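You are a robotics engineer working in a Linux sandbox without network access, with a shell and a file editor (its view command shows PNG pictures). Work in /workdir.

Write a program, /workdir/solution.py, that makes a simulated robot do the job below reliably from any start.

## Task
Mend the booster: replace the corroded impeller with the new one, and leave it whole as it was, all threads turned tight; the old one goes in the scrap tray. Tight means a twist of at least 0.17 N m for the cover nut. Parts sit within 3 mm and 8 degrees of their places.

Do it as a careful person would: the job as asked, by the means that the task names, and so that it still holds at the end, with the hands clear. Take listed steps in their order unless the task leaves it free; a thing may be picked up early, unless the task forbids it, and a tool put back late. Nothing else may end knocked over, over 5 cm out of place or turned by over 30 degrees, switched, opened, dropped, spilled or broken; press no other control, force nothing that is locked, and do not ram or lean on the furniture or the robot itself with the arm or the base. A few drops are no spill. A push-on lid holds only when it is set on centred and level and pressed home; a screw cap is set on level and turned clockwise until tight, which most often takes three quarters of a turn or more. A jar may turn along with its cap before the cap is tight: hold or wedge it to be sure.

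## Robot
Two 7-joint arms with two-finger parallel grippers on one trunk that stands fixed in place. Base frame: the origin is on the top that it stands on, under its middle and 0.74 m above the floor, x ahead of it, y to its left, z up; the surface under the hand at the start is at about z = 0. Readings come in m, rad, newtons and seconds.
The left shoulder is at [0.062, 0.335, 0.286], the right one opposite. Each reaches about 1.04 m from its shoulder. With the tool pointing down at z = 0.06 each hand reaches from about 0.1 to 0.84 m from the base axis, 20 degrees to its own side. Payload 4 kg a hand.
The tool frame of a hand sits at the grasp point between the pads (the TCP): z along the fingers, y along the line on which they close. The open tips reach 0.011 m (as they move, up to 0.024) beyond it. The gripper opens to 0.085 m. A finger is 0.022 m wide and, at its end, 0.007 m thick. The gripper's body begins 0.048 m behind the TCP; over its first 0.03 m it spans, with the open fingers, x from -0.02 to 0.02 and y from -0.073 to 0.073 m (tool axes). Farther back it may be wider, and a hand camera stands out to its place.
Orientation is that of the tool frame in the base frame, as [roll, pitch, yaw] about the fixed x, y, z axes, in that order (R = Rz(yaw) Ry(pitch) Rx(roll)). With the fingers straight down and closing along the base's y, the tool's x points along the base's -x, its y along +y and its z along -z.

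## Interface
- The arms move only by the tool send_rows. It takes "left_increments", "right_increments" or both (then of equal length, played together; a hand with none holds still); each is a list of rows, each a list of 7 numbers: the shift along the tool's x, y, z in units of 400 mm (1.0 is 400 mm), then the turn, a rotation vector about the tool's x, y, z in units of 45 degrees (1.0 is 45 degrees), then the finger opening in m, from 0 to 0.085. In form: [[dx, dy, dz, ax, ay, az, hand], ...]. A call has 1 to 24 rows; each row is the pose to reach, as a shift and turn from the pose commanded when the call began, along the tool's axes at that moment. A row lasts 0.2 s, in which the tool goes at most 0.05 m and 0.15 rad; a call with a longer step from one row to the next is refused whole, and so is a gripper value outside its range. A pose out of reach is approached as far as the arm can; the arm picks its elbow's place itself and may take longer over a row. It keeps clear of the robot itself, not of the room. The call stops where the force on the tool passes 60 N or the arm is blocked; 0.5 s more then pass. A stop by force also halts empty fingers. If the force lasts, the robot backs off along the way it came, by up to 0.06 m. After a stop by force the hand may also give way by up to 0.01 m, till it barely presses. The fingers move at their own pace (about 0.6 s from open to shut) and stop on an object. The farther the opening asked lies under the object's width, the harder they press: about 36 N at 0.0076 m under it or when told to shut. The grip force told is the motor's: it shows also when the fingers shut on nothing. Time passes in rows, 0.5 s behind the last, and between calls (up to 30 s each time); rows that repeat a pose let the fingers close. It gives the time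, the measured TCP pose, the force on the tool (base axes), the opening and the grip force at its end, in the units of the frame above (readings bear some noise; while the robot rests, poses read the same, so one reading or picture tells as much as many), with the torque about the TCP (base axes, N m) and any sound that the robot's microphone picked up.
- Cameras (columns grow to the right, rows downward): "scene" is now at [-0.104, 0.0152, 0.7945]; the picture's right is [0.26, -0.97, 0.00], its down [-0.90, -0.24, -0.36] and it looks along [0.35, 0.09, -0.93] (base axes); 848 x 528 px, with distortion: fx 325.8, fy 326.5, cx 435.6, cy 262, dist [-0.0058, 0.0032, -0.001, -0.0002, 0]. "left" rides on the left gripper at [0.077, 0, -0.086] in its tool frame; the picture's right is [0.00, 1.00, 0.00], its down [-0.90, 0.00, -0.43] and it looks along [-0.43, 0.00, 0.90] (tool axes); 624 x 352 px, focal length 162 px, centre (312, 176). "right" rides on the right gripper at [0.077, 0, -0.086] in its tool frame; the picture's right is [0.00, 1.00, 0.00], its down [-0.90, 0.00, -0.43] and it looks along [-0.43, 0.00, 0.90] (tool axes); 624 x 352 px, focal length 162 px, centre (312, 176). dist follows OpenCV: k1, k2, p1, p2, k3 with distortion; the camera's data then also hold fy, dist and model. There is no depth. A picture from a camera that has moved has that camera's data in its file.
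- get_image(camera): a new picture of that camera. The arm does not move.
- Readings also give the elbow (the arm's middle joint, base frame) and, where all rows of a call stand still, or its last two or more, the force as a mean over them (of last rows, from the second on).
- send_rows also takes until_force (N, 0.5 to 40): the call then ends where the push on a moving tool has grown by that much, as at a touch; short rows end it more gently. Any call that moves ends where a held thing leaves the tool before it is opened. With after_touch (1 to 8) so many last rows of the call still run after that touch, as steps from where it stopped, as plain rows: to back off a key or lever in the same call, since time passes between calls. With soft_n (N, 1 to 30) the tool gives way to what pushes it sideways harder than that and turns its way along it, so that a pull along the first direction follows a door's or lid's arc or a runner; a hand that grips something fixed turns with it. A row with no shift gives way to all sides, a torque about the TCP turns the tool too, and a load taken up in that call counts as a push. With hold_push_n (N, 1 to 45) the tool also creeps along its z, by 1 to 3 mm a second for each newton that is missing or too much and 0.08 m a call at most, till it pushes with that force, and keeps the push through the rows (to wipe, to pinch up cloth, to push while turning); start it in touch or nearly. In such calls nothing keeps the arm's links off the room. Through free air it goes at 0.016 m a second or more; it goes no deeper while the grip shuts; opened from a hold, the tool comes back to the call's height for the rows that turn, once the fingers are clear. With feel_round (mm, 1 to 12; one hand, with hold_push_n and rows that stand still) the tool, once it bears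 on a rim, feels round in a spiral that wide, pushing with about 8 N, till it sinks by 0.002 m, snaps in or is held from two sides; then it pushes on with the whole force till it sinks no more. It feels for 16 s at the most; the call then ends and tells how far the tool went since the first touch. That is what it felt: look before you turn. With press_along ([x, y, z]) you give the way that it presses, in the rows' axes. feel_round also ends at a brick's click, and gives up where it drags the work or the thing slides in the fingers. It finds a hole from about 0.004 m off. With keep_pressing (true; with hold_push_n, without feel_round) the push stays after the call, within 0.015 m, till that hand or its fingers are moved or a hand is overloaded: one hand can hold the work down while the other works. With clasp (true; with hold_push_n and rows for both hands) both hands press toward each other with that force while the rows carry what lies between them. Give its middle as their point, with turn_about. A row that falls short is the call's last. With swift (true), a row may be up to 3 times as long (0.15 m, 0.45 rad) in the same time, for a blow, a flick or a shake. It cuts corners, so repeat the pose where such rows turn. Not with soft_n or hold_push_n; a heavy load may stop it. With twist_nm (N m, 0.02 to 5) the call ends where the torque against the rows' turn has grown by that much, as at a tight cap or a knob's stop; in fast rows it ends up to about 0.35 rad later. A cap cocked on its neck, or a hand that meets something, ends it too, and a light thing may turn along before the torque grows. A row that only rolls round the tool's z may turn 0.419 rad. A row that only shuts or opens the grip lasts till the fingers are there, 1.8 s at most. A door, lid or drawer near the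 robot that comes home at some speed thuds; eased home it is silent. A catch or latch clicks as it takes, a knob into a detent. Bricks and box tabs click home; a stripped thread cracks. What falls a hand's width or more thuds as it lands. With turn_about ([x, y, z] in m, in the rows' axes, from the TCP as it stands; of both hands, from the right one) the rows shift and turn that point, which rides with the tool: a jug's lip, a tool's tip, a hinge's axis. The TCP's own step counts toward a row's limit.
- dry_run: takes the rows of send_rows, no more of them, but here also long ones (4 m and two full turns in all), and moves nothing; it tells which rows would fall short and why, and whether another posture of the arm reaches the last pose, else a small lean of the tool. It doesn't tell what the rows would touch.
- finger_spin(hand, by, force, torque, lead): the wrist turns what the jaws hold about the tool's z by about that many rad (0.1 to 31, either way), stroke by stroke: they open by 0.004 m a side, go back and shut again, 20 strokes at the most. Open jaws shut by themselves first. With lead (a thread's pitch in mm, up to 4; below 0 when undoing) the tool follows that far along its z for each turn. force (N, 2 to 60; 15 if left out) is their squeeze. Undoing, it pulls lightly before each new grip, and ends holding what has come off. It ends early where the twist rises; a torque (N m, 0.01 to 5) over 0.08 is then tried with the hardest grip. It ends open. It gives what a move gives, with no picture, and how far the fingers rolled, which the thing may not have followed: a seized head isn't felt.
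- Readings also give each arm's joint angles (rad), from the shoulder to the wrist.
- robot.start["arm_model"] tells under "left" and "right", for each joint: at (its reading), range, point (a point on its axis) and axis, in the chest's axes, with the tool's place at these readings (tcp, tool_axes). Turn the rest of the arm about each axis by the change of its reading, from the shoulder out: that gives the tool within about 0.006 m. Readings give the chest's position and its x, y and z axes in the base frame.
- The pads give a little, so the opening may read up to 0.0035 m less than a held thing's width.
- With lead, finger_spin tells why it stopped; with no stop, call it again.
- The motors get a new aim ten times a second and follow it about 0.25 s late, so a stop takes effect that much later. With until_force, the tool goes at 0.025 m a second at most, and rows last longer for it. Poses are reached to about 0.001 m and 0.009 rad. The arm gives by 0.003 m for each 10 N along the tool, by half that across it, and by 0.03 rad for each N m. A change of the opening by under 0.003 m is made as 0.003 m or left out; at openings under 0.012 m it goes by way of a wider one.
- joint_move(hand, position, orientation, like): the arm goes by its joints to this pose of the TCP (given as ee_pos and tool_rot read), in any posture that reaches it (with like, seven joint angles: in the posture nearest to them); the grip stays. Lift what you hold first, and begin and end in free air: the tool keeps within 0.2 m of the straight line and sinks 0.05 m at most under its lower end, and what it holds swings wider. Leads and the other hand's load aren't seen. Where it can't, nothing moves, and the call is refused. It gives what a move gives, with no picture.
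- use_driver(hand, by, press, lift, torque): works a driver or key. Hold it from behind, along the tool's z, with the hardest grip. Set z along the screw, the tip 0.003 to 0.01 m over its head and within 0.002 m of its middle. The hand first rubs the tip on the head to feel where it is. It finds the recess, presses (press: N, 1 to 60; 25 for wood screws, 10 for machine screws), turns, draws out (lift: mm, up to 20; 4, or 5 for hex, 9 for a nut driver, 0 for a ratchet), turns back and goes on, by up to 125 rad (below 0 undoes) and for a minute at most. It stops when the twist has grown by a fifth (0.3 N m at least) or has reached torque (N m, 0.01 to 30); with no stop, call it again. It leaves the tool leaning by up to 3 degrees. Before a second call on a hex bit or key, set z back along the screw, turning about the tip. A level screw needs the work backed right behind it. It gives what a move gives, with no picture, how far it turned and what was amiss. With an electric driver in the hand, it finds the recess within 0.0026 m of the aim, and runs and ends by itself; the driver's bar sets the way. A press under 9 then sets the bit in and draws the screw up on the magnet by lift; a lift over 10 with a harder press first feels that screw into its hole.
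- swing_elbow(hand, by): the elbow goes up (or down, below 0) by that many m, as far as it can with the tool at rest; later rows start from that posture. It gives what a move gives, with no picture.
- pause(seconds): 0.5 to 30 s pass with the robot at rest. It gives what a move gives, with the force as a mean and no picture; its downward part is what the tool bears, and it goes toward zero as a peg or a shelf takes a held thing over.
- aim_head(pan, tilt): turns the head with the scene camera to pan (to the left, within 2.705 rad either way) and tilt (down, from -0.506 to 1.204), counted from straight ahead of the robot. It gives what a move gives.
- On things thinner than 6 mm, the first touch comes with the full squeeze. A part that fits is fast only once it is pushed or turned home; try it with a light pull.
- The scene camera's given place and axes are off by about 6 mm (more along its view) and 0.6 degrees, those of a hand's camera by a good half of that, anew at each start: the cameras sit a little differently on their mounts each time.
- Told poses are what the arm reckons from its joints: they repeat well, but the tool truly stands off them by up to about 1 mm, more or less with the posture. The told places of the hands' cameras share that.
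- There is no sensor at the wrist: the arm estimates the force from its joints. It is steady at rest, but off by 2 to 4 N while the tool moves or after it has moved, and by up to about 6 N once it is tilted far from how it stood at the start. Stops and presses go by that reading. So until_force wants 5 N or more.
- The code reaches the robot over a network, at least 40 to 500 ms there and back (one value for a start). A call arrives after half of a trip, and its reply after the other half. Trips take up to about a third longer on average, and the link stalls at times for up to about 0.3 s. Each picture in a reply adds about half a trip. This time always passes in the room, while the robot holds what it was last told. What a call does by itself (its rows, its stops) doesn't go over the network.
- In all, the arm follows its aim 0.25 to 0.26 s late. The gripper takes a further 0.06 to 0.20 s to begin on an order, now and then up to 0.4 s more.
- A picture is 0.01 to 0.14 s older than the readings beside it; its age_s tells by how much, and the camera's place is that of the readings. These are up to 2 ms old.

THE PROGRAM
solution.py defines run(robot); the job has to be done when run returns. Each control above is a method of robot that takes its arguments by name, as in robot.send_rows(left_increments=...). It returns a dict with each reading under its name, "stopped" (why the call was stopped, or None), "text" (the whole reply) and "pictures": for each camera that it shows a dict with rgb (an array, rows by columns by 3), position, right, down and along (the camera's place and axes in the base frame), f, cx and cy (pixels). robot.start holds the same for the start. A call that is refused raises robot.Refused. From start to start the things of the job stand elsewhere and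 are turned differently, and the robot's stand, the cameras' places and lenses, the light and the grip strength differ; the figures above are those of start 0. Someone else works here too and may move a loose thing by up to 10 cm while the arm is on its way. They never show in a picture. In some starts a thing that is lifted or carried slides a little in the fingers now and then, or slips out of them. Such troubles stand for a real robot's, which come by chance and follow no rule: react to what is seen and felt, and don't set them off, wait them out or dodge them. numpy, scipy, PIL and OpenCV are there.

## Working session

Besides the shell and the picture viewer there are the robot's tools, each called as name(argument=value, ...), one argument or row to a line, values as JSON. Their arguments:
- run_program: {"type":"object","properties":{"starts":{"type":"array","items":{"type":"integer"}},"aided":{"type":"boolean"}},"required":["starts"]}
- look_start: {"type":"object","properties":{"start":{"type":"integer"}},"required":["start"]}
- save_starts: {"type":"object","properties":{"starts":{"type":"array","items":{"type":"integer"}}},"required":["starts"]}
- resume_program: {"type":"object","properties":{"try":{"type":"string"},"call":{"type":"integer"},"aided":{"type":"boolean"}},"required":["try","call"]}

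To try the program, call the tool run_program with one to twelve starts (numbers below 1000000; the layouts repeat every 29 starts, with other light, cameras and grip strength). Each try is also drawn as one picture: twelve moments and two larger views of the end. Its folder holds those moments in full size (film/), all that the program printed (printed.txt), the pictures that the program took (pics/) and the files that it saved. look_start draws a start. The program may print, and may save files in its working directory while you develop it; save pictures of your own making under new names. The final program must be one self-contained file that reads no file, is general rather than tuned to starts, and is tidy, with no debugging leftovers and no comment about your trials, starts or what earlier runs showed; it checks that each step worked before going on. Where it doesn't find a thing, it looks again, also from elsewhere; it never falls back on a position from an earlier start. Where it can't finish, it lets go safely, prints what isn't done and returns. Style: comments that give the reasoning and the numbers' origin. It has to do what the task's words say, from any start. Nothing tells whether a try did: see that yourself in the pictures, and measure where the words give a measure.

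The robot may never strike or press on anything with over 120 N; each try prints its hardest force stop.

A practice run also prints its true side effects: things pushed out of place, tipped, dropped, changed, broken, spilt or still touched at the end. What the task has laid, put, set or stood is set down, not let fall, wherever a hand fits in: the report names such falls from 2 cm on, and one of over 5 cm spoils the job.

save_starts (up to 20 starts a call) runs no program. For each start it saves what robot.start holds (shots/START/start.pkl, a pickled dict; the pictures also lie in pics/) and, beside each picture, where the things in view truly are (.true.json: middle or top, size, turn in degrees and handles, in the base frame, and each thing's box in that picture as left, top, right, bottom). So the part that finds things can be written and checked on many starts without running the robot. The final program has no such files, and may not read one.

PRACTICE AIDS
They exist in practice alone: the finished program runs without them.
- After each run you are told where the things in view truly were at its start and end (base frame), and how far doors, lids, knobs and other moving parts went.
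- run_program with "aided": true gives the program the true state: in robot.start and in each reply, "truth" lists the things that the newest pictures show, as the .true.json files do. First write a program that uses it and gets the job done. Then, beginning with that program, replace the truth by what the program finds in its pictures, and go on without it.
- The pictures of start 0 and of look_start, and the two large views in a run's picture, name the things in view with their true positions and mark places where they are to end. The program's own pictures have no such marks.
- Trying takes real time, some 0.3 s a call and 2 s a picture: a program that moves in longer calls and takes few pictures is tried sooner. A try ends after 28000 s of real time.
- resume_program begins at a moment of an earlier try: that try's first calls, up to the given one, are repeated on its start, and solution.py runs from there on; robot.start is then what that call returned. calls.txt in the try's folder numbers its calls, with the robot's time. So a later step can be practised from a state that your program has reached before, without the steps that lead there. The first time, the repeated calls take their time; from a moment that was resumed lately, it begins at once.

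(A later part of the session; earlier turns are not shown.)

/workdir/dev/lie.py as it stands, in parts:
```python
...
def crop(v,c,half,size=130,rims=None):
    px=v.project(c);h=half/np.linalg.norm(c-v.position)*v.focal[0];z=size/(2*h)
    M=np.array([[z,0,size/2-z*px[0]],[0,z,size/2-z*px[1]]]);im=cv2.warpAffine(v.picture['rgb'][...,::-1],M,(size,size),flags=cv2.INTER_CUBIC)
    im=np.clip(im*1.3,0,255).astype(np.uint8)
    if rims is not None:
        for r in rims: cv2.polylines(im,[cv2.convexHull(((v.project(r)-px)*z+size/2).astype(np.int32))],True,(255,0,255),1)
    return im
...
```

```bash
cd /workdir && cat src/b_see.py; cat dev/harness.py
```

```text
# ---------------------------------------------------------------- seeing

class View:
    """One picture, with its camera's geometry and the colours that matter."""

    def __init__(self, picture, mount=np.zeros(6), opening=None):
        self.picture = picture
        self.focal = np.array([picture['f'], picture.get('fy', picture['f'])])
        self.middle = np.array([picture['cx'], picture['cy']]) - 0.5
        self.set_mount(mount)

        # Colours are told apart by the logarithms of channel ratios, which shadows leave
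        # alone. Typical (red/green, green/blue): bench (0.2, 0.45), brass (0.25, 1.1),
        # pump (-0.55, -0.5), corroded impeller (-0.4, 0.2), tray (1.3, 0).
        rgb = picture['rgb'].astype(np.float32)
        red, green, blue = np.moveaxis(np.log(cv2.GaussianBlur(rgb, (0, 0), 0.6) + 3), 2, 0)
        self.warm, self.yellow = red - green, green - blue
        off_hue = np.maximum(abs(self.warm - 0.2) - 0.1, 0)
        # Where brass glares, red and green are clipped and only blue falls short of white.
        glare = ramp(np.minimum(red, green), np.log(200), np.log(230)) * ramp(self.yellow, 0.1, 0.2)
        self.colours = {
            'blue': ramp(blue - red, 0.25, 0.75) * ramp(-self.yellow, 0.05, 0.2),
            'brass': np.maximum(ramp(self.yellow - 1.5 * off_hue, 0.58, 0.82), glare),
            'green': ramp(-self.warm, 0.0, 0.15) * ramp(self.yellow, -0.05, 0.05),
            'red': ramp(self.warm - np.maximum(self.yellow, 0), 0.4, 0.7)}
        self.light = np.log(rgb.sum(axis=2) + 12)
        # In these a hole is dark even where it shows the bench, or a grey gleam on its wall.
        self.blue_light = np.log(np.maximum(rgb[..., 2] - 0.4 * rgb[..., 0], 0) + 10)
        self.yellow_light = np.log(np.maximum(rgb[..., 1] - 0.6 * rgb[..., 2], 0) + 5)

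        # A hand's fingers fill its picture from row 200 down, but for the gap between
        # them, which is 0.135 m from the camera and ends at the palm in row 265.
        self.open = np.ones(rgb.shape[:2], np.float32)
        if opening is not None:
            self.open[200:] = 0
            gap, column = int(self.focal[0] * opening / 2 / 0.135), int(self.middle[0])
            self.open[200:265, column - gap:column + gap + 1] = 1

    def set_mount(self, mount):
        """Correct the told camera pose by a shift and a turn in the camera's own axes."""
        told = np.column_stack([self.picture[axis] for axis in ('right', 'down', 'along')])
        self.position = self.picture['position'] + told @ mount[:3]
        self.axes = told @ Rotation.from_rotvec(mount[3:]).as_matrix()

    def project(self, points):
        """Column and row of base-frame points; far outside for those behind the camera."""
        local = (points - self.position) @ self.axes
        ahead = local[..., 2] > 0.02
        x, y = (local[..., k] / np.where(ahead, local[..., 2], 1) for k in (0, 1))
        k1, k2, p1, p2, k3 = self.picture.get('dist', np.zeros(5))
        r2 = np.minimum(x * x + y * y, 4)
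        radial = 1 + r2 * (k1 + r2 * (k2 + r2 * k3))
        bent = np.stack([x * radial + 2 * p1 * x * y + p2 * (r2 + 2 * x * x),
                         y * radial + 2 * p2 * x * y + p1 * (r2 + 2 * y * y)], axis=-1)
        return np.where(ahead[..., None], bent * self.focal + self.middle, -99)

    def sample(self, image, points):
        pixels = self.project(points)
        return ndimage.map_coordinates(image, [pixels[..., 1], pixels[..., 0]], order=1)

    def in_line(self, points, centre, radius, heights):
        """Which points' lines of sight cross a level disc round `centre` at these heights."""
        crosses = np.zeros(points.shape[:-1], bool)
        for z in heights:
            share = (z - points[..., 2:]) / (self.position[2] - points[..., 2:])
            crosses |= apart(points + share * (self.position - points), centre) < radius
        return crosses

    def bare_bench(self, near):
        """Mask of the pixels that show bare wood, like that round the point `near`."""
        ring = np.concatenate([at_height(near, 0) + circle(r, 60) for r in (0.12, 0.16, 0.2)])
        warm, yellow = self.sample(self.warm, ring), self.sample(self.yellow, ring)
        woody = (abs(warm - 0.25) < 0.25) & (abs(yellow - 0.45) < 0.25)
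        wood = (np.median(warm[woody]), np.median(yellow[woody])) if woody.any() else (0.2, 0.45)
        # Black things take on the room's warm light, so small dark patches are left out too.
        around = cv2.morphologyEx(self.light, cv2.MORPH_CLOSE, np.ones((21, 21), np.uint8))
        mask = ((abs(self.warm - wood[0]) < 0.13) & (abs(self.yellow - wood[1]) < 0.17)
                & (self.light > around - 0.4) & (self.light > np.log(70)))
        mask = cv2.medianBlur(mask.astype(np.uint8), 3)
        return cv2.erode(mask, np.ones((3, 3), np.uint8)) * self.open


def ring_mean(image, step, outer, inner=0.0):
    """Mean over a disc or a ring round each cell of a level grid."""
    cells = grid(np.zeros(3), step * np.ceil(outer / step), step)
    distance = apart(cells, np.zeros(3))
    kernel = ((distance >= inner) & (distance <= outer)).astype(np.float32)
    return cv2.filter2D(image.astype(np.float32), -1, kernel / kernel.sum(),
                        borderType=cv2.BORDER_CONSTANT)


def climb(score, start, steps, effort=400):
    """The nearby maximum of a score, and its value."""
    simplex = np.vstack([np.zeros(len(steps)), np.eye(len(steps))])
    best = optimize.minimize(
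        lambda move: -score(start + move * steps), simplex[0], method='Nelder-Mead',
        options=dict(initial_simplex=simplex, xatol=0.02, maxfev=effort))
    return start + best.x * steps, -best.fun


def rim_contrast(view, image, centres, inside, outside):
    """How much darker it is just inside a rim; the root favours rims dark all round."""
    centres = centres[..., None, :]
    drop = view.sample(image, centres + outside) - view.sample(image, centres + inside)
    return np.sqrt(np.maximum(drop, 0) + 0.01).mean(axis=-1) ** 2


def fit_hole(view, image, near, reach, radius):
    """Centre and contrast of a round hole in the level plane through `near`."""
    def contrast(centres, gap):
        return rim_contrast(view, image, centres, circle(radius - gap), circle(radius + gap))

    # The edge is blurred over about 3 mm: a wide gap finds it, a narrow one places it.
    cells = grid(near, reach, 0.0005)
    rough = contrast(cells, 0.0016)
    xy, _ = climb(lambda xy: contrast(at_height(xy, near[2]), 0.0008),
                  cells[peak(rough)][:2], np.full(2, 0.0004))
    return at_height(xy, near[2]), rough.max()


def fit_nut(view, near, reach):
    """Middle of a nut's top, no yaw, and how plainly its hole (radius 0.0033) shows."""
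    top, contrast = fit_hole(view, view.yellow_light, near, reach, 0.0033)
    return top, 0.0, contrast


def fit_impeller(view, near, reach):
    """Middle and yaw of the square bore in a hub's top, and how plainly it shows."""
    cells, yaws = grid(near, reach, 0.0006), np.radians(np.arange(0, 90, 10))
    rough = np.array([rim_contrast(view, view.yellow_light, cells, square(BORE - 0.003, yaw),
                                   square(BORE + 0.003, yaw)) for yaw in yaws])
    centre, bright = cells[peak(rough)[1:]], np.exp(view.yellow_light)
    for _ in range(2):
        patch = grid(centre, 0.008, 0.0002)
        light, radius = view.sample(bright, patch), apart(patch, centre)
        bore, hub = (np.median(light[abs(radius - r) < 0.001]) for r in (0.001, 0.008))
        # The blurred edge lies half way between the two; the corners are 0.0059 out.
        dark = ramp((hub - light) / max(hub - bore, 1), 0.4, 0.6) * (radius < 0.0068) + 1e-9
        centre = np.average(patch, axis=(0, 1), weights=np.dstack([dark] * 3))
    # The corners lead the fourth angular moment, which gives the yaw to about 1 degree.
    bearing = np.arctan2(patch[..., 1] - centre[1], patch[..., 0] - centre[0])
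    return centre, np.angle(-np.sum(dark * radius ** 2 * np.exp(4j * bearing))) / 4, rough.max()


def fit_cover(view, near, reach):
    """Middle of the cover's top and its yaw, by its three holes, and how plainly they show."""
    knob = COVER.height - COVER.ledge
    cells, yaws = grid(near - UP * knob, reach, 0.001), np.radians(np.arange(0, 120, 1.5))
    wide = grid(near - UP * knob, reach + STUD_CIRCLE + 0.002, 0.001)
    holes = rim_contrast(view, view.blue_light, wide, circle(0.0021, 12), circle(0.0051, 12))
    rough = []
    for yaw in yaws:
        spots = (cells[..., None, :] + circle(STUD_CIRCLE, 3, yaw) - wide[0, 0]) / 0.001
        found = ndimage.map_coordinates(holes, [spots[..., 0], spots[..., 1]], order=1)
        rough.append(np.log(found + 0.01).sum(axis=-1))
    best = peak(np.array(rough))
    ears = circle(STUD_CIRCLE, 3, yaws[best[0]])
    fits = [fit_hole(view, view.blue_light, cells[best[1:]] + ear, 0.002, 0.0036) for ear in ears]
    found = np.array([centre for centre, _ in fits])
    centre = found.mean(axis=0)
    yaw = yaws[best[0]] + np.cross(ears, found - centre)[:, 2].mean() / STUD_CIRCLE ** 2
    # Holes that are not where a level cover has them mean that it is tilted.
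    misfit = apart(found, centre + circle(STUD_CIRCLE, 3, yaw)).max()
    contrast = min(contrast for _, contrast in fits) if misfit < 0.0012 else 0.0
    return centre + UP * knob, yaw, contrast


FITS = {NUT: fit_nut, COVER: fit_cover, NEW_IMPELLER: fit_impeller, OLD_IMPELLER: fit_impeller}


def measure(view, part, reach):
    """The part as this close view shows it, or None unless it is plainly there, upright."""
    rise = UP * part.kind.height / 2
    top, yaw, contrast = FITS[part.kind](view, part.centre + rise, reach)
    seen = Part(part.name, part.kind, top - rise, part.yaw + fold(yaw - part.yaw, part.kind.period))
    # Holes give a contrast of 0.5 to 2. So may shadows, but they lack this colour round them.
    colour = view.sample(view.colours[part.kind.colour], seen.mouths(True)[:, None] + circle(0.008))
    return seen if contrast > 0.3 and colour.mean() > 0.5 else None


class Outline:
    """The pixels round a fallen part in one view, against which a guess of its lie is tried."""

    SIZE = 160

    def __init__(self, view, part, hidden):
        self.view, kind = view, part.kind
        scale = self.SIZE / (2.6 * kind.radius + 0.04)
        self.zoom = scale * np.linalg.norm(part.centre - view.position) / view.focal[0]
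        self.corner = view.project(part.centre) - self.SIZE / 2 / self.zoom
        rows, columns = np.indices((self.SIZE, self.SIZE)) / self.zoom
        pixels = [rows + self.corner[1], columns + self.corner[0]]
        colour, blue, light, known = (
            ndimage.map_coordinates(image, pixels, order=1)
            for image in (view.colours[kind.colour], view.colours['blue'],
                          view.blue_light if kind is COVER else view.light, view.open))
        colour = ndimage.grey_closing(colour, int(0.005 * scale))   # over gleams and shadows
        if part.base > 0.1 and kind is not COVER:
            # On the pump brass mirrors the blue and loses its own colour, but it is never blue.
            colour = np.maximum(colour, 0.5 * (1 - blue))
        for solids, hollows in hidden:
            known[self.draw(solids) & ~self.draw(hollows)] = 0
        # Both are scaled so that a plain view of the whole part scores about 1 and 0.25.
        self.weights = (colour - 0.4) * known / (0.6 * np.pi * (kind.body * scale) ** 2)
        # A hole is darker than nearly all of a ring round it; a stripe between gleams is not.
        ring = [ndimage.shift(light, spot[:2] * scale, order=0) for spot in circle(0.006, 16)]
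        pits = ramp((np.sort(ring, axis=0)[2] - light) * colour, 0.1, 0.7)
        self.holes = 0.35 * ndimage.gaussian_filter(pits, 0.0015 * scale) - 0.05

    def pixels(self, points):
        return (self.view.project(points) - self.corner) * self.zoom

    def draw(self, rims):
        mask = np.zeros((self.SIZE, self.SIZE), np.uint8)
        for rim in rims:
            hull = cv2.convexHull((self.pixels(rim) * 16).astype(np.int32))
            cv2.fillConvexPoly(mask, hull, 1, shift=4)
        return mask.view(bool)

    def match(self, part, rims):
        """Outlines alone hardly tell how a nut is tipped; the places of the holes do."""
        sight = self.view.position - part.centre
        facing = part.axis @ sight / np.linalg.norm(sight)
        mouths = self.pixels(part.mouths(facing > 0))
        holes = ndimage.map_coordinates(self.holes, mouths.T[::-1], order=1).mean()
        match = self.weights[self.draw(rims)].sum() + abs(facing) * holes
        # A view that lacks the part may only be blocked, so it counts little against it.
        return max(match, 0.1 * match)


def fit_lie(views, part, hidden):
    """The part placed and tipped so that it matches these views best, and how well it does.

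    `hidden` lists what else has the part's colour, as solids and the hollows in them.
    """
    outlines = [Outline(view, part, hidden) for view in views]

    def placed(fit):
        guess = replace(part, centre=fit[:3], tip=at_height(fit[3:5], 0), yaw=fit[5])
        return guess.standing_on(abs(fit[2]))

    def score(fit):
        guess = placed(fit)
        rims = guess.rims()
        # Where the views leave it open, it is likelier upright, and likelier on the bench.
        return (np.mean([outline.match(guess, rims) for outline in outlines])
                + 0.01 * guess.axis[2] - 10 * min(abs(fit[2]), 0.004))

    tips = [np.zeros(3), *circle(0.8, 5), *circle(1.6, 6), *circle(2.4, 5), np.pi * toward(0)]
    yaws = np.arange(4) * TURN / 12 if part.kind is COVER else [0.0]
    fits = [(np.array([*part.centre[:2], part.base, *tip[:2], yaw]), 0)
            for tip in tips for yaw in yaws]
    for keep, effort in ((len(fits), 60), (8, 200), (3, 400)):
        fits = [climb(score, fit, np.array([0.005, 0.005, 0.005, 0.25, 0.25, 0.25]), effort)
                for fit, _ in fits[:keep]]
        fits.sort(key=lambda entry: -entry[1])
    return placed(fits[0][0]), fits[0][1]


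def patch_scores(view, kind, cells, visible):
    """For each cell, how like a lone patch of this kind's colour and size it looks (0 to 1)."""
    colour = view.sample(view.colours[kind.colour], cells) * visible
    step, means = apart(cells[0, 0], cells[0, 1]), []
    for ring in ((kind.body,), (1.2 * kind.radius + 0.016, 1.2 * kind.radius + 0.006)):
        seen = ring_mean(visible, step, *ring)
        means.append(ring_mean(colour, step, *ring) / np.maximum(seen, 0.7))
    return np.clip(means[0] - 1.5 * means[1], 0, 1)


def best_spot(cells, scores, misses=()):
    """The cell on which two views agree best, or None. Things at other heights shift."""
    agreed = np.sort(scores, axis=0)[-2:]
    # Of equal spots, the one that more views show is the likelier.
    agreed = agreed[0] * (0.8 + 0.2 * np.mean(scores, axis=0))
    for miss in misses:
        agreed[(apart(cells, miss) < 0.025) & (abs(cells[..., 2] - miss[2]) < 0.045)] = 0
    return cells[peak(agreed)] if agreed.max() > 0.3 else None


def spot_pump(view, near, half):
    """Score, axis and first stud's bearing of the best blue disc with three brass nuts.

    The pump scores about 0.85; its pictures on the leaflet stay under 0.45.
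    """
    step, yaws = 0.004, np.radians(np.arange(0, 120, 8))
    cells = grid(at_height(near, NUT_SEAT + 0.014), half, step)
    cover = ramp(ring_mean(view.sample(view.colours['blue'], cells), step, 0.038), 0.5, 0.9)
    brass = view.sample(view.colours['brass'], cells)
    nuts = np.sqrt(np.clip(ring_mean(brass, step, 0.011) - ring_mean(brass, step, 0.028, 0.02),
                           0, 1))
    scores = np.array([cover * np.mean([ndimage.shift(nuts, -stud[:2] / step, order=0)
                                        for stud in circle(STUD_CIRCLE, 3, yaw)], axis=0)
                       for yaw in yaws])
    best = peak(scores)
    return scores[best], at_height(cells[best[1:]], 0), yaws[best[0]]


def calibrate(views, axis, yaw):
    """The pump's axis and yaw and the camera's mount, from views of the nuts all round.

    An error of the mount turns with the hand and the pump does not, which parts the two;
    the studs' known circle gives the camera's height. Also returns the median misfit in px.
    """
    def tops(fit):
        for view in views:
            view.set_mount(fit[3:])
        return at_height(fit, NUT_SEAT + NUT.height) + circle(STUD_CIRCLE, 3, fit[2])

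    def misfits(fit, seen):
        points = tops(fit)
        pixels = np.array([view.project(points) for view in views])
        # Holes are found to about 0.4 px; the mount is off by about 4 mm and 0.006 rad.
        return np.concatenate([(pixels - seen).ravel() / 0.4, fit[3:6] / 0.004, fit[6:] / 0.006])

    fit = np.concatenate([axis[:2], [yaw], np.zeros(6)])
    for reach in (0.014, 0.003):
        points = tops(fit)
        seen = np.array([[view.project(fit_nut(view, point, reach)[0]) for point in points]
                         for view in views])
        fit = optimize.least_squares(misfits, fit, args=(seen,), loss='soft_l1', x_scale=0.001).x
    return at_height(fit, 0), fit[2], fit[3:], 0.4 * np.median(abs(misfits(fit, seen)[:-6]))





# ======================= DEV HARNESS
import pickle as _pk, traceback as _tb, time as _time
_INJECT=__INJECT__
_ST={'truth':None,'clock':0,'n':0,'pics':[],'depth':0,'job':None,'path':0,'lie':[]}
np.set_printoptions(precision=4,suppress=True,linewidth=200)
def _log(*a):
    with open('log.txt','a') as f: f.write('%4d %6.1f '%(_ST['n'],_ST['clock'])+' '*_ST['depth']+' '.join(str(x) for x in a)+'\n')
def _fmt(x):
    if isinstance(x,Part): return '<%s %s %.1f%s>'%(x.name,None if x.centre is None else np.round(x.centre,4),np.degrees(x.yaw),' axis %s'%np.round(x.axis,2) if x.tip.any() else '')
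    if isinstance(x,Pose): return '(%s h%.2f l%.2f)'%(np.round(x.point,3),x.heading,x.lean)
    if isinstance(x,(float,np.floating)): return '%.3f'%x
    if isinstance(x,(list,View,set)): return '..'
    if isinstance(x,Arm): return x.side
    if isinstance(x,np.ndarray) and x.size>6: return '..'
    if isinstance(x,tuple): return '('+','.join(_fmt(y) for y in x)+')'
    return str(x)
_NAMES={'cover':'pump cover'}
def _true(part):
    n='cover nut' if part.kind is NUT else _NAMES.get(part.name,part.name)
    T=[t for t in (_ST['truth'] or []) if t['name']==n and 'centre' in t]
    if not T or part.centre is None: return 'no truth'
    t=min(T,key=lambda t:np.linalg.norm(np.array(t['centre'])-part.centre));c=np.array(t['centre'])
    if part.kind is COVER: c=c+0.0107*toward(np.radians(t['yaw']+90))
    return 'TRUE d=%s yaw %s tilt %s'%(np.round((part.centre-c)*1e3,1),t['yaw'],t.get('tilt'))
def _wrap(cls,name,after=None):
    f=getattr(cls,name)
    def g(self,*a,**k):
        if cls is Job: _ST['job']=self
        _log('>',name,*[_fmt(x) for x in a]);_ST['depth']+=1
        try: r=f(self,*a,**k)
        except (Trouble,_ST['Refused']) as e:
            if not getattr(e,'_seen',0):
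                e._seen=1;_log('!!',name,type(e).__name__,e);print(_ST['n'],str(e)[4:],end='; ')
            raise
        finally: _ST['depth']-=1
        if r is not None or after: _log('<',name,_fmt(r),after(self,*a) if after else '')
        return r
    setattr(cls,name,g)
for _n in 'survey search pick grip check_hold see_in_hand put_aside set_down unscrew start_nut is_tight screw_on lift_cover scrap_old lay_in_tray fit back_off plan_grasp stroke comes_free retrieve final_check fell_back'.split():
    if hasattr(Job,_n): _wrap(Job,_n)
_wrap(Job,'spot_again',lambda s,p,v:_fmt(p)+_true(p))
_wrap(Job,'study')
_ch=Job.check_hold
def _ch2(self):
    _ch(self);_ST['checked']=self.arm.hold
Job.check_hold=_ch2
_wrap(Arm,'park')
_m=measure
def measure(view,part,reach):
    t0=part.centre+UP*part.kind.height/2
    top,yaw,c=FITS[part.kind](view,t0,reach);r=_m(view,part,reach)
    _log('measure',part.name,'c=%.2f'%c,'d',np.round((top-t0)[:2]*1e3,2),'dyaw %.1f'%np.degrees(fold(yaw-part.yaw,part.kind.period)),_fmt(r),_true(r or part));return r
_fl=fit_lie
def fit_lie(views,part,hidden):
    def pk(p): return dict(name=p.name,centre=p.centre.copy(),yaw=p.yaw,tip=p.tip.copy())
    _ST['lie'].append(dict(n=_ST['n'],part=pk(part),others=[],hidden=hidden,calls=[v._n for v in views],widths=[v._w for v in views],mount=_ST['job'].arm.mount,axis=_ST['job'].axis,truth=_ST['truth']))
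    t=_time.process_time();r=_fl(views,part,hidden);_log('fit_lie',len(views),_fmt(r),'base %.4f'%r[0].base,_true(r[0]),'%.1fs'%(_time.process_time()-t));return r
_lk=Arm.look
def _look(self):
    v=_lk(self);v._n=_ST['n'];v._w=self.width;return v
Arm.look=_look
_c=calibrate
def calibrate(*a):
    r=_c(*a);_log('calibrate',r);return r
class _Proxy:
    def __init__(s,r):
        s._r=r;s.start=r.start;s.Refused=r.Refused
        s.rng=np.random.default_rng(int(abs(r.start['pictures']['scene']['position'][0])*1e7)+_INJECT.get('seed',0));s.hold=None;s.left=None;s.done={}
    def inject(s,k,side):
        job=_ST['job'];hold=job and job.arm and job.arm.hold
        if not hold: s.hold=None;return
        if s.hold is not hold.part:
            s.hold=hold.part;key='nut' if hold.part.kind is NUT else hold.part.name.split()[0]
            s.left=s.rng.uniform(*_INJECT.get('span',(0.05,0.2))) if s.rng.random()<_INJECT.get(key,0) and s.done.get(hold.part.name,0)<_INJECT.get('max',1) else None
        if s.left is None or len(k)>1: return
        if _INJECT.get('late') and _ST.get('checked') is not hold: return
        rows=np.array(k[side+'_increments']);path=np.cumsum(np.linalg.norm(np.diff(np.vstack([np.zeros(3),rows[:,:3]*0.4]),axis=0),axis=1))
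        if path[-1]<s.left+_INJECT.get('tail',0.02): s.left-=path[-1];return
        i=int(np.searchsorted(path,s.left));rows=rows[:i+3].copy();rows[i:,6]=min(job.arm.width+0.02,0.085);s.left=None
        s.done[hold.part.name]=s.done.get(hold.part.name,0)+1
        s._r.send_rows(**{side+'_increments':rows.tolist()});_log('INJECT',hold.part.name);print('INJ',end=' ')
        k[side+'_increments']=[[0,0,0,0,0,0,0.0]]
    def __getattr__(s,name):
        f=getattr(s._r,name)
        def g(**k):
            _ST['n']+=1
            if name=='send_rows':
                side=[x for x in k if x.endswith('increments')][0].split('_')[0]
                if _INJECT: s.inject(k,side)
            try: r=f(**k)
            except s.Refused as e:
                _log('REFUSED',name,str(e)[:300]);raise
            if name=='get_image':
                _ST['truth']=r.get('truth');_log('pic',k['camera'])
                _ST['pics'].append((_ST['n'],r.get('truth')))
            elif name=='dry_run':
                if 'fall short' in r['text']: _log('dry',r['text'][:200].replace('\n',' '))
            elif name in('send_rows','joint_move'):
                if name=='joint_move': side=k['hand'];k={side+'_increments':[],'jm':1}
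                _ST['clock']=r['clock'];t=r['text']
                extra=[l[:220] for l in t.split('\n') if not l.startswith(('left','right','chest','head','clock')) and l.strip()]
                rot=Rotation.from_euler('xyz',r[side+'_tool_rot']).as_matrix()
                _log('go',side[0],len(k[side+'_increments']),np.array(r[side+'_ee_pos']),'h%.3f'%np.arctan2(rot[0,1],-rot[1,1]),'F',r[side+'_contact_force'],'Tz',r[side+'_wrist_torque'][2],'w',r[side+'_grip_width'],r[side+'_grasp_force'],'q7',r[side+'_joint angles'][6],'el',r[side+'_elbow'][2],{a:b for a,b in k.items() if not a.endswith('increments')} or '',*extra,'Q',np.round(r[side+'_joint angles'],2).tolist())
            return r
        return g
_run=run
def run(robot):
    _ST['Refused']=robot.Refused
    try: _run(_Proxy(robot))
    except Exception:
        _log(_tb.format_exc());print(_tb.format_exc()[-600:])
    _pk.dump(_ST['pics'],open('truths.pkl','wb'));_pk.dump(_ST['lie'],open('lie.pkl','wb'));print('clock',_ST['clock'])
```

View /workdir/runs/038_start207/film.png

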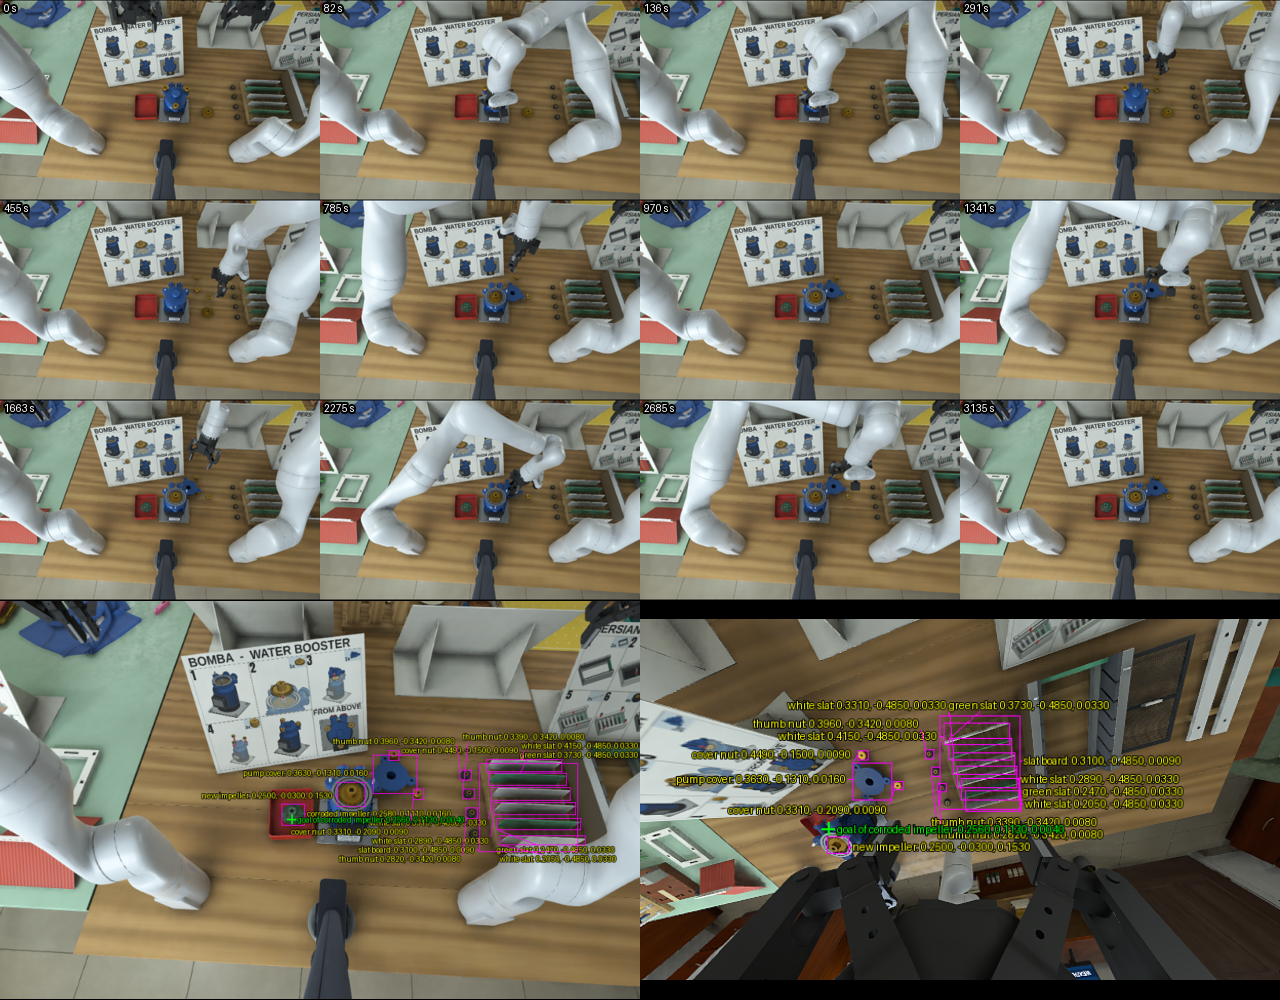

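```bash
cd /workdir/runs/038_start207 && cat printed.txt | head -20; wc -l calls.txt; head -5 calls.txt | cut -c1-300; ls pics | wc -l; ls pics | head -100 | tr '\n' ' '
```

```text
Stopped, as the cover is not between the fingers. Not done: fit the cover; screw the first nut tight; screw the second nut tight; screw the third nut tight
1710 calls.txt
1 4.8 s send_rows
2 6.8 s send_rows
3 8.5 s joint_move
4 13.4 s send_rows
5 15.4 s send_rows
590
000_left.json 000_left.png 000_right.json 000_right.png 000_scene.json 000_scene.png 012_right.json 012_right.png 016_right.json 016_right.png 020_right.json 020_right.png 023_right.json 023_right.png 027_right.json 027_right.png 032_right.json 032_right.png 035_right.json 035_right.png 039_right.json 039_right.png 043_right.json 043_right.png 046_right.json 046_right.png 1002_left.json 1002_left.png 1006_left.json 1006_left.png 1010_left.json 1010_left.png 1030_right.json 1030_right.png 1034_right.json 1034_right.png 1038_right.json 1038_right.png 1043_right.json 1043_right.png 1047_right.json 1047_right.png 1052_right.json 1052_right.png 1056_right.json 1056_right.png 1063_left.json 1063_left.png 1067_left.json 1067_left.png 1071_left.json 1071_left.png 1076_left.json 1076_left.png 1081_left.json 1081_left.png 1086_left.json 1086_left.png 1090_left.json 1090_left.png 1106_right.json 1106_right.png 1110_right.json 1110_right.png 1114_right.json 1114_right.png 1119_right.json 1119_right.png 1123_right.json 1123_right.png 1128_right.json 1128_right.png 1132_right.json 1132_right.png 1140_left.json 1140_left.png 1144_left.json 1144_left.png 1148_left.json 1148_left.png 1153_left.json 1153_left.png 1158_left.json 1158_left.png 1162_left.json 1162_left.png 1166_left.json 1166_left.png 1184_right.json 1184_right.png 1188_right.json 1188_right.png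 1192_right.json 1192_right.png 1197_right.json 1197_right.png 1201_right.json 1201_right.png 1207_right.json 1207_right.png 
```

```bash
cd /workdir && cat > dev/mo.py <<'E'
import sys,glob,os
from PIL import Image,ImageDraw
d=sys.argv[1];a,b=int(sys.argv[2]),int(sys.argv[3]);cols=int(sys.argv[4]) if len(sys.argv)>4 else 3
fs=sorted([f for f in glob.glob(d+'/pics/*.png') if a<=int(os.path.basename(f).split('_')[0])<=b],key=lambda f:int(os.path.basename(f).split('_')[0]))
print(len(fs))
fs=fs[:24]
W,H=416,235
im=Image.new('RGB',(W*cols,H*((len(fs)+cols-1)//cols)))
for k,f in enumerate(fs):
    i=Image.open(f).crop((104,30,520,265));ImageDraw.Draw(i).text((2,2),os.path.basename(f),fill=(255,255,0));im.paste(i,(k%cols*W,k//cols*H))
im.save('v/a.png')
E
ls runs/038_start207/pics/*.png | xargs -n1 basename | sort -n | sed 's/.png//;s/_right/r/;s/_left/l/' | head -110 | tr '\n' ' '; awk '{print $1,$2}' runs/038_start207/calls.txt | awk '$1%20==0' | head -40 | tr '\n' ';'
```

```text
000l 000r 000_scene 012r 016r 020r 023r 027r 032r 035r 039r 043r 046r 217r 221r 225r 231r 235r 239r 243r 260r 268r 277r 282r 294r 301r 305r 313r 319r 329r 333r 337r 343r 347r 352r 356r 364l 368l 372l 376l 380l 385l 389l 407r 411r 415r 420r 424r 430r 434r 441l 445l 449l 454l 458l 462l 466l 485r 489r 493r 498r 502r 508r 512r 519l 523l 527l 531l 536l 540l 544l 564r 568r 572r 577r 581r 586r 590r 598l 602l 606l 610l 614l 618l 622l 641r 645r 649r 654r 658r 664r 668r 675l 679l 683l 687l 691l 695l 700l 716r 720r 724r 729r 733r 739r 743r 750l 754l 758l 762l 20 41.0;40 72.7;60 124.3;80 175.8;100 223.1;120 275.8;140 323.0;160 375.2;180 418.4;200 445.4;220 485.8;240 512.3;260 545.2;280 579.2;300 605.7;320 645.3;340 673.6;360 717.9;380 746.0;400 779.7;420 821.9;440 850.6;460 877.4;480 917.0;500 961.7;520 991.6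;540 1030.2;560 1056.9;580 1106.1;600 1131.1;620 1172.8;640 1201.3;660 1245.1;680 1271.3;700 1306.9;720 1345.2;740 1376.0;760 1404.8;780 1444.2;800 1484.9;
```

```bash
cd /workdir && python3 dev/mo.py runs/038_start207 215 360 3
```

```text
23
```

View /workdir/v/a.png

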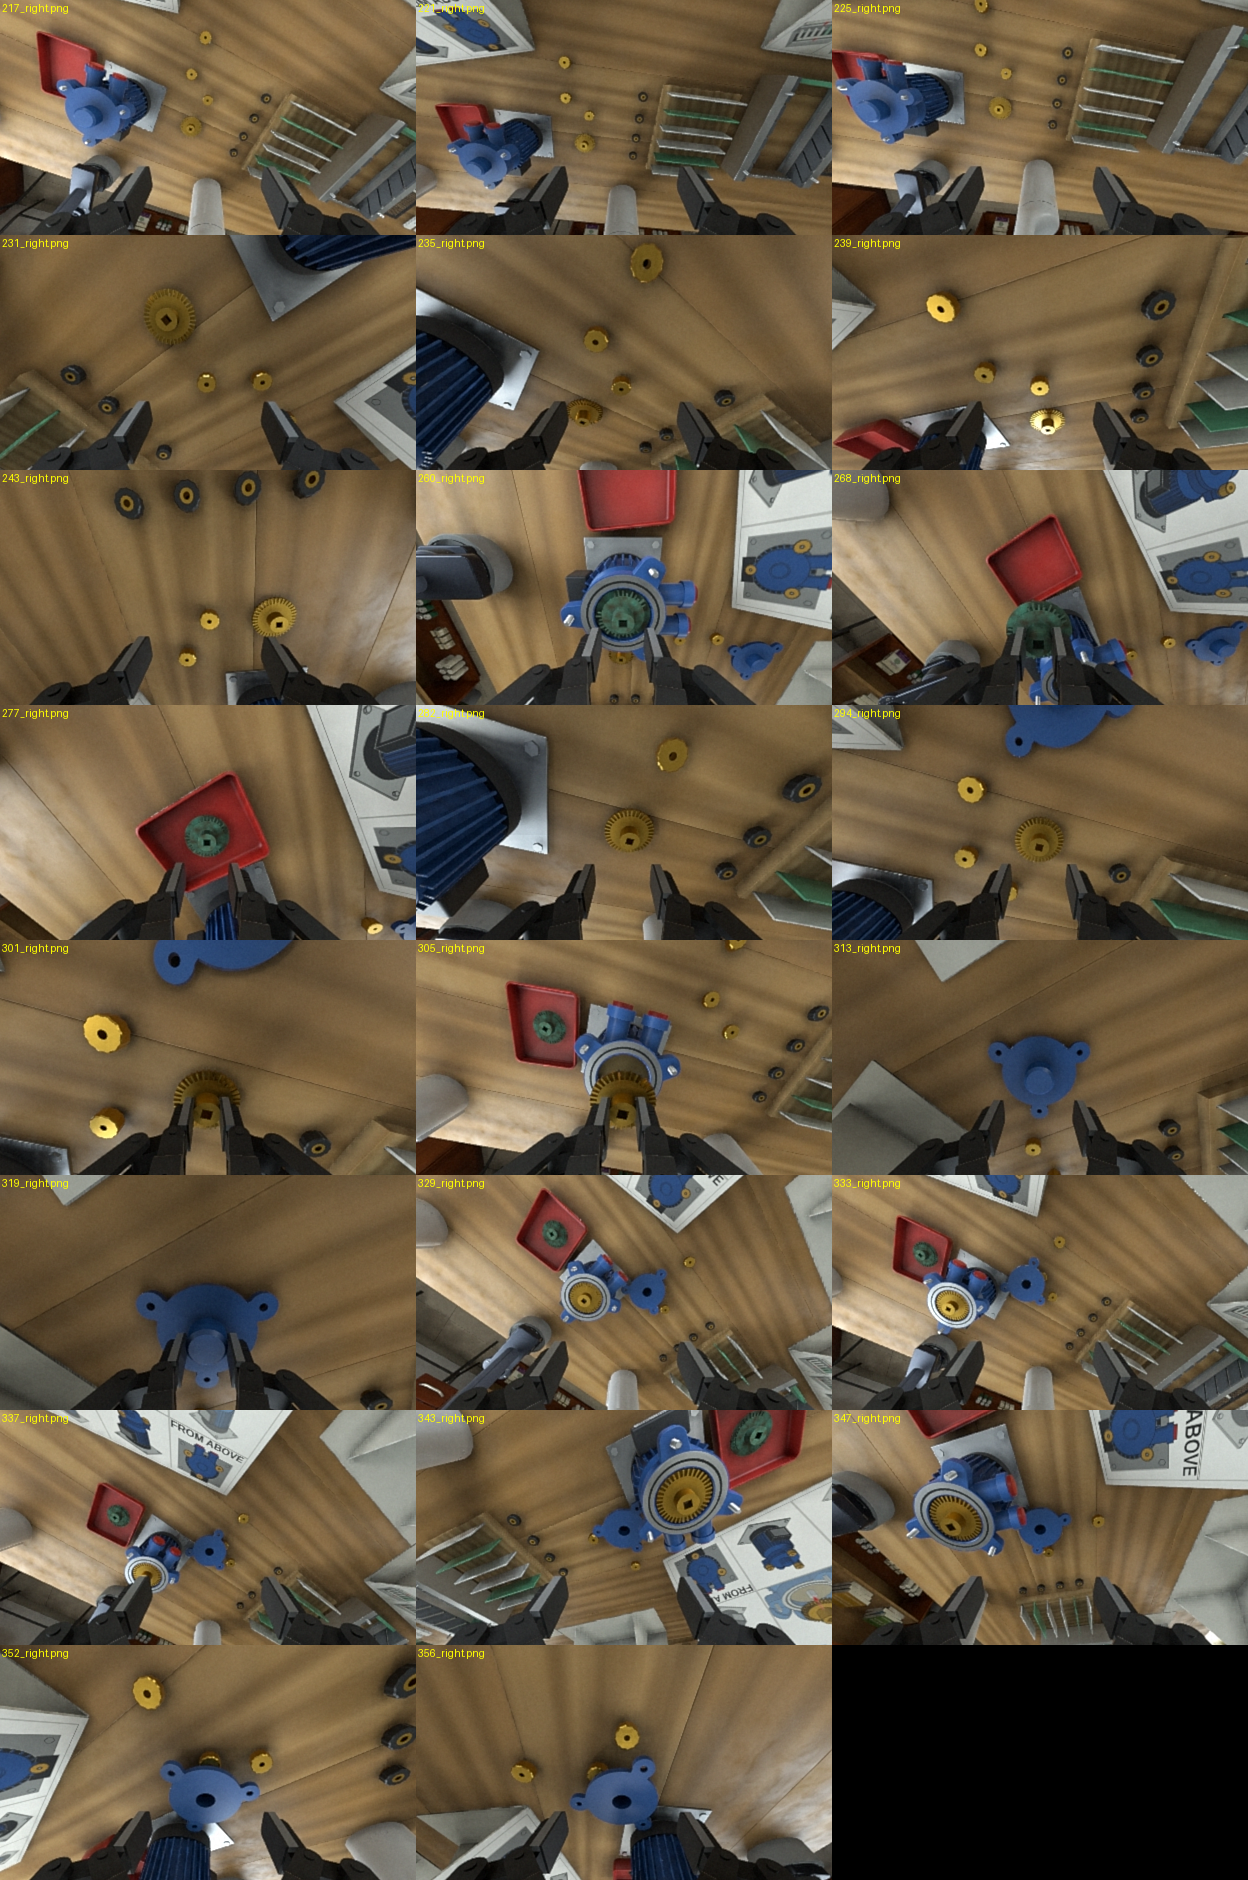

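```bash
cd /workdir && cat runs/038_start209/printed.txt; ls runs/038_start209/pics/*.png | xargs -n1 basename | sort -n | sed 's/.png//;s/_right/r/;s/_left/l/' | tr '\n' ' '; tail -1 runs/038_start209/calls.txt
```

```text
Stopped, as the third nut is lost or out of reach. Not done: take the third nut off; take the cover off; lay the corroded impeller in the tray; fit the new impeller; fit the cover; screw the first nut tight; screw the second nut tight; screw the third nut tight
000l 000r 000_scene 013r 017r 021r 024r 028r 033r 037r 040r 044r 268r 272r 276r 280r 285r 291r 295r 301r 317r 321r 329l 333l 337l 341l 345l 351l 363r 367r 372r 377r 381r 386r 404l 408l 412l 416l 421l 427l 442r 447r 451r 455r 459r 464r 484l 488l 492l 496l 501l 507l 521r 525r 529r 535r 539r 544r 564l 568l 573l 577l 582l 587l 602r 606r 610r 615r 619r 624r 645l 649l 653l 657l 662l 667l 619 1100.8 s joint_move
```

View /workdir/runs/038_start209/film.png

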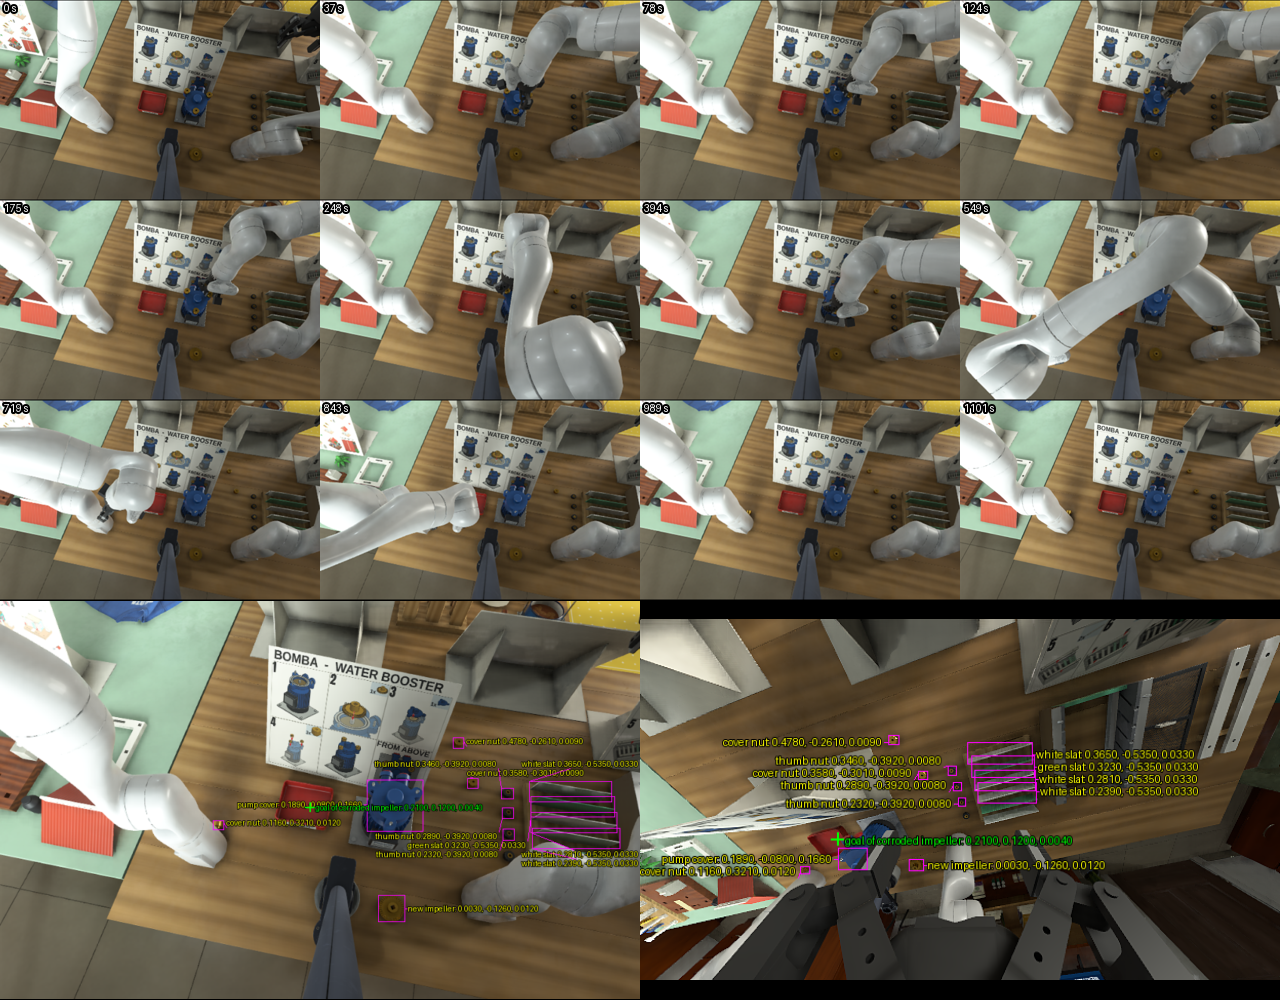

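```bash
cd /workdir && grep -n "slipped" runs/034_start122/log.txt | head; n=$(grep -n "third nut slipped" runs/034_start122/log.txt | head -1 | cut -d: -f1); sed -n "$((n-14)),$((n+1))p" runs/034_start122/log.txt | cut -c1-260; cat dev/t32.py; cat dev/t31.py
```

```text
312: 220  449.8    !! set_down Astray the third nut slipped out of the hand
 212  429.8  go r 12 [ 0.145  -0.0805  0.1937] h-0.991 F [-0.2, 0.4, 1.5] Tz 0.17 w 0.0385 0.0 q7 -1.0 el 0.5427  Q [-0.84, -0.9, -1.16, 2.19, -0.81, 1.45, -1.0]
 213  434.4  go r 12 [ 0.1458 -0.0803  0.1944] h-2.770 F [-0.1, 0.0, 0.4] Tz -0.1 w 0.0248 39.7 q7 2.48 el 0.704  Q [-1.18, -0.1, -2.27, 2.2, -0.1, 0.88, 2.48]
 213  434.4  > comes_free
 214  435.2   go r 1 [ 0.1458 -0.0803  0.1944] h-2.772 F [1.2, 2.9, -11.3] Tz -0.07 w 0.0248 39.9 q7 2.477 el 0.704  Q [-1.17, -0.1, -2.27, 2.2, -0.1, 0.88, 2.48]
 215  436.8   go r 1 [ 0.1458 -0.0803  0.1944] h-2.772 F [0.4, 0.5, 0.5] Tz -0.07 w 0.0248 40.4 q7 2.478 el 0.704  Q [-1.17, -0.1, -2.26, 2.2, -0.1, 0.88, 2.48]
 215  436.8  < comes_free False 
 216  442.4  go r 12 [ 0.1452 -0.0805  0.1952] h-0.986 F [-1.2, 0.7, 0.4] Tz 0.02 w 0.0389 0.0 q7 -0.991 el 0.5421  Q [-0.84, -0.9, -1.16, 2.19, -0.81, 1.46, -0.99]
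 217  447.2  go r 12 [ 0.1457 -0.0802  0.1957] h-2.775 F [2.1, 0.9, -0.1] Tz 0.03 w 0.0244 39.7 q7 2.466 el 0.704  Q [-1.17, -0.1, -2.27, 2.2, -0.09, 0.88, 2.47]
 217  447.2  > comes_free
 218  448.0   go r 1 [ 0.1456 -0.0808  0.1989] h-2.773 F [1.3, 0.2, -1.4] Tz -0.13 w 0.0244 40.3 q7 2.456 el 0.705  Q [-1.16, -0.09, -2.27, 2.19, -0.08, 0.89, 2.46]
 218  448.0  < comes_free True 
 218  448.0  > put_aside
 218  448.0   > set_down .. ..
 220  449.8    go r 21 [ 0.1456 -0.0804  0.2859] h-2.775 F [-0.8, 0.3, -2.3] Tz 0.02 w 0.0 31.8 q7 2.244 el 0.705  heard: thud stopped in row 4 (right hand): the held thing left the tool; the commanded pose is now the measured one Q [-1.04, 0.09, -2.28, 1.99, 
 220  449.8    !! set_down Astray the third nut slipped out of the hand
 220  449.8 > back_off
from t17 import *
import sol,re,time
class R:
    Refused=Exception
    def __init__(s): s.start=start(starts()[0])
def sim(run,axis,V):
    job=Job(R());job.axis=axis;job.worker=job.arm=arm=min(job.arms,key=lambda a:apart(a.shoulder,axis))
    arm.can_follow=lambda p:True
    job.bench=b=Bench(axis,0.0,[a.shoulder for a in job.arms],job.parts);b.carve(V)
    T=[t for n,ts in pickle.load(open('/workdir/runs/%s/truths.pkl'%run,'rb'))[:12] for t in ts]
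    job.tray.centre=np.array(named(T,'scrap tray')[0]['centre']);job.new.centre=np.array(named(T,'new impeller')[0]['centre']);b.carve([],[job.tray,job.new])
    for nut,stud in zip(job.nuts,circle(STUD_CIRCLE,3,np.pi)): job.note_seat(nut,axis+stud,NUT_SEAT,0.)
    job.note_seat(job.cover,axis,COVER_SEAT,np.pi)
    out=[]
    class Done(Exception): pass
    def travel(goal,opening=None):
        t=time.process_time();r=job.route(goal,arm.width);out.append((np.array([arm.pose.point]+[p.point for p in r]),time.process_time()-t));arm.hold.part.centre=arm.hold.carried(goal.moved(-UP*0.04)).centre;raise Done
    job.travel=travel
    for part in (*job.nuts,job.cover):
        arm.pose=grasp_pose(part,arm.neutral(axis)-(2.2 if part.kind is NUT else 0.9)).moved(UP*(0.009 if part.kind is NUT else 0.03));arm.axes=arm.pose.axes;arm.width=part.kind.width;job.take(part,replace(part,centre=part.centre+UP*(0.009 if part.kind is NUT else 0.03)))
        try: job.put_aside()
        except Done: pass
    return out
im=np.full((400,1200,3),255,np.uint8);A=[]
for run in sys.argv[1:]:
    axis,V=replay(run,60);V=[v for c,v in V if c=='survey'];out=sim(run,axis,V);line=run
    for k,(P,t) in enumerate(out):
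        d=np.linalg.norm(np.diff(P,axis=0),axis=1);hi=d[(P[1:,2]+P[:-1,2])/2>0.165].sum();A.append((d.sum(),hi))
        line+=' | L%.2f hi%.2f top%.2f %.1fs'%(d.sum(),hi,P[:,2].max(),t)
        s=np.concatenate([[0],np.cumsum(np.linalg.norm(np.diff(P[:,:2],axis=0),axis=1))])
        cv2.polylines(im,[np.column_stack([300*k+10+s*800,390-P[:,2]*1000]).astype(np.int32)],False,(200,0,0),1)
    print(line)
print(np.mean(A,axis=0));cv2.imwrite('/workdir/v/a.png',im)
import glob,re,os,numpy as np
rows=[]
for d in sorted(glob.glob('/workdir/runs/0[0-9][0-9]_*/log.txt')):
    run=d.split('/')[-2]
    if int(run[:3])<12: continue
    L=open(d).read().split('\n');inj={l.split()[0] for l in L if 'INJECT' in l};g=None;last=None;axis=None;prev=None
    for i,l in enumerate(L):
        m=re.search(r'calibrate \(array\(\[(.*?)\]',l)
        if m: axis=np.array([float(x) for x in m[1].split(',')])
        m=re.match(r'\s*(\d+)\s+([\d.]+)\s+go \w (\d+) \[(.*?)\].* w (\S+) (\S+)',l)
        if m:
            p=np.array([float(x) for x in m[4].split()]);w,f=float(m[5]),float(m[6])
            if f>20 and w>0.012 and g is None: g=p;t0=float(m[2])
            if f<20: g=None
            prev=last;last=p;t=float(m[2]);r=re.search(r'stopped in row (\d+)',l);row=r[1] if r else '-';nrow=m[3]
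        m=re.match(r'\s*(\d+).*!! \w+ \w+ the (first|second|third) nut slipped',l)
        if m and g is not None and axis is not None:
            land=None
            for l2 in L[i+1:]:
                if 'slipped' in l2: break
                k=re.search(r'fit_lie \d \(<%s nut \[(.*?)\].*TRUE d=\[(.*?)\] yaw \S+ tilt (\S+)'%m[2],l2)
                if k:
                    dd=np.array([float(x) for x in k[2].split()])/1e3
                    if abs(dd).max()<0.015: land=np.array([float(x) for x in k[1].split()])-dd;tilt=k[3];break
            rows.append((m[1] in inj,np.hypot(*(last-axis)[:2]),run[:13],last[2],np.hypot(*(last-g)[:2]),last[2]-g[2],row+'/'+nrow,None if land is None else (np.hypot(*(land-last)[:2]),land[2],tilt)))
for r in sorted(rows):
    if not r[0]: print('INJ' if r[0] else 'real','%s r%.2f z%.2f moved %.2f dz %.2f row %s'%(r[2],r[1],r[3],r[4],r[5],r[6]),'LOST' if r[7] is None else 'roll %.2f z%.2f t%s'%r[7])
for lo,hi in((0,0.09),(0.09,0.14),(0.14,1)):
  for zl,zh in((0,0.12),(0.12,0.21),(0.21,1)):
    x=[r[7][0] if r[7] else 9 for r in rows if r[0] and lo<=r[1]<hi and zl<=r[3]<zh]
    if x: print('inj r',lo,hi,'z',zl,zh,np.round(sorted(x),2))
```

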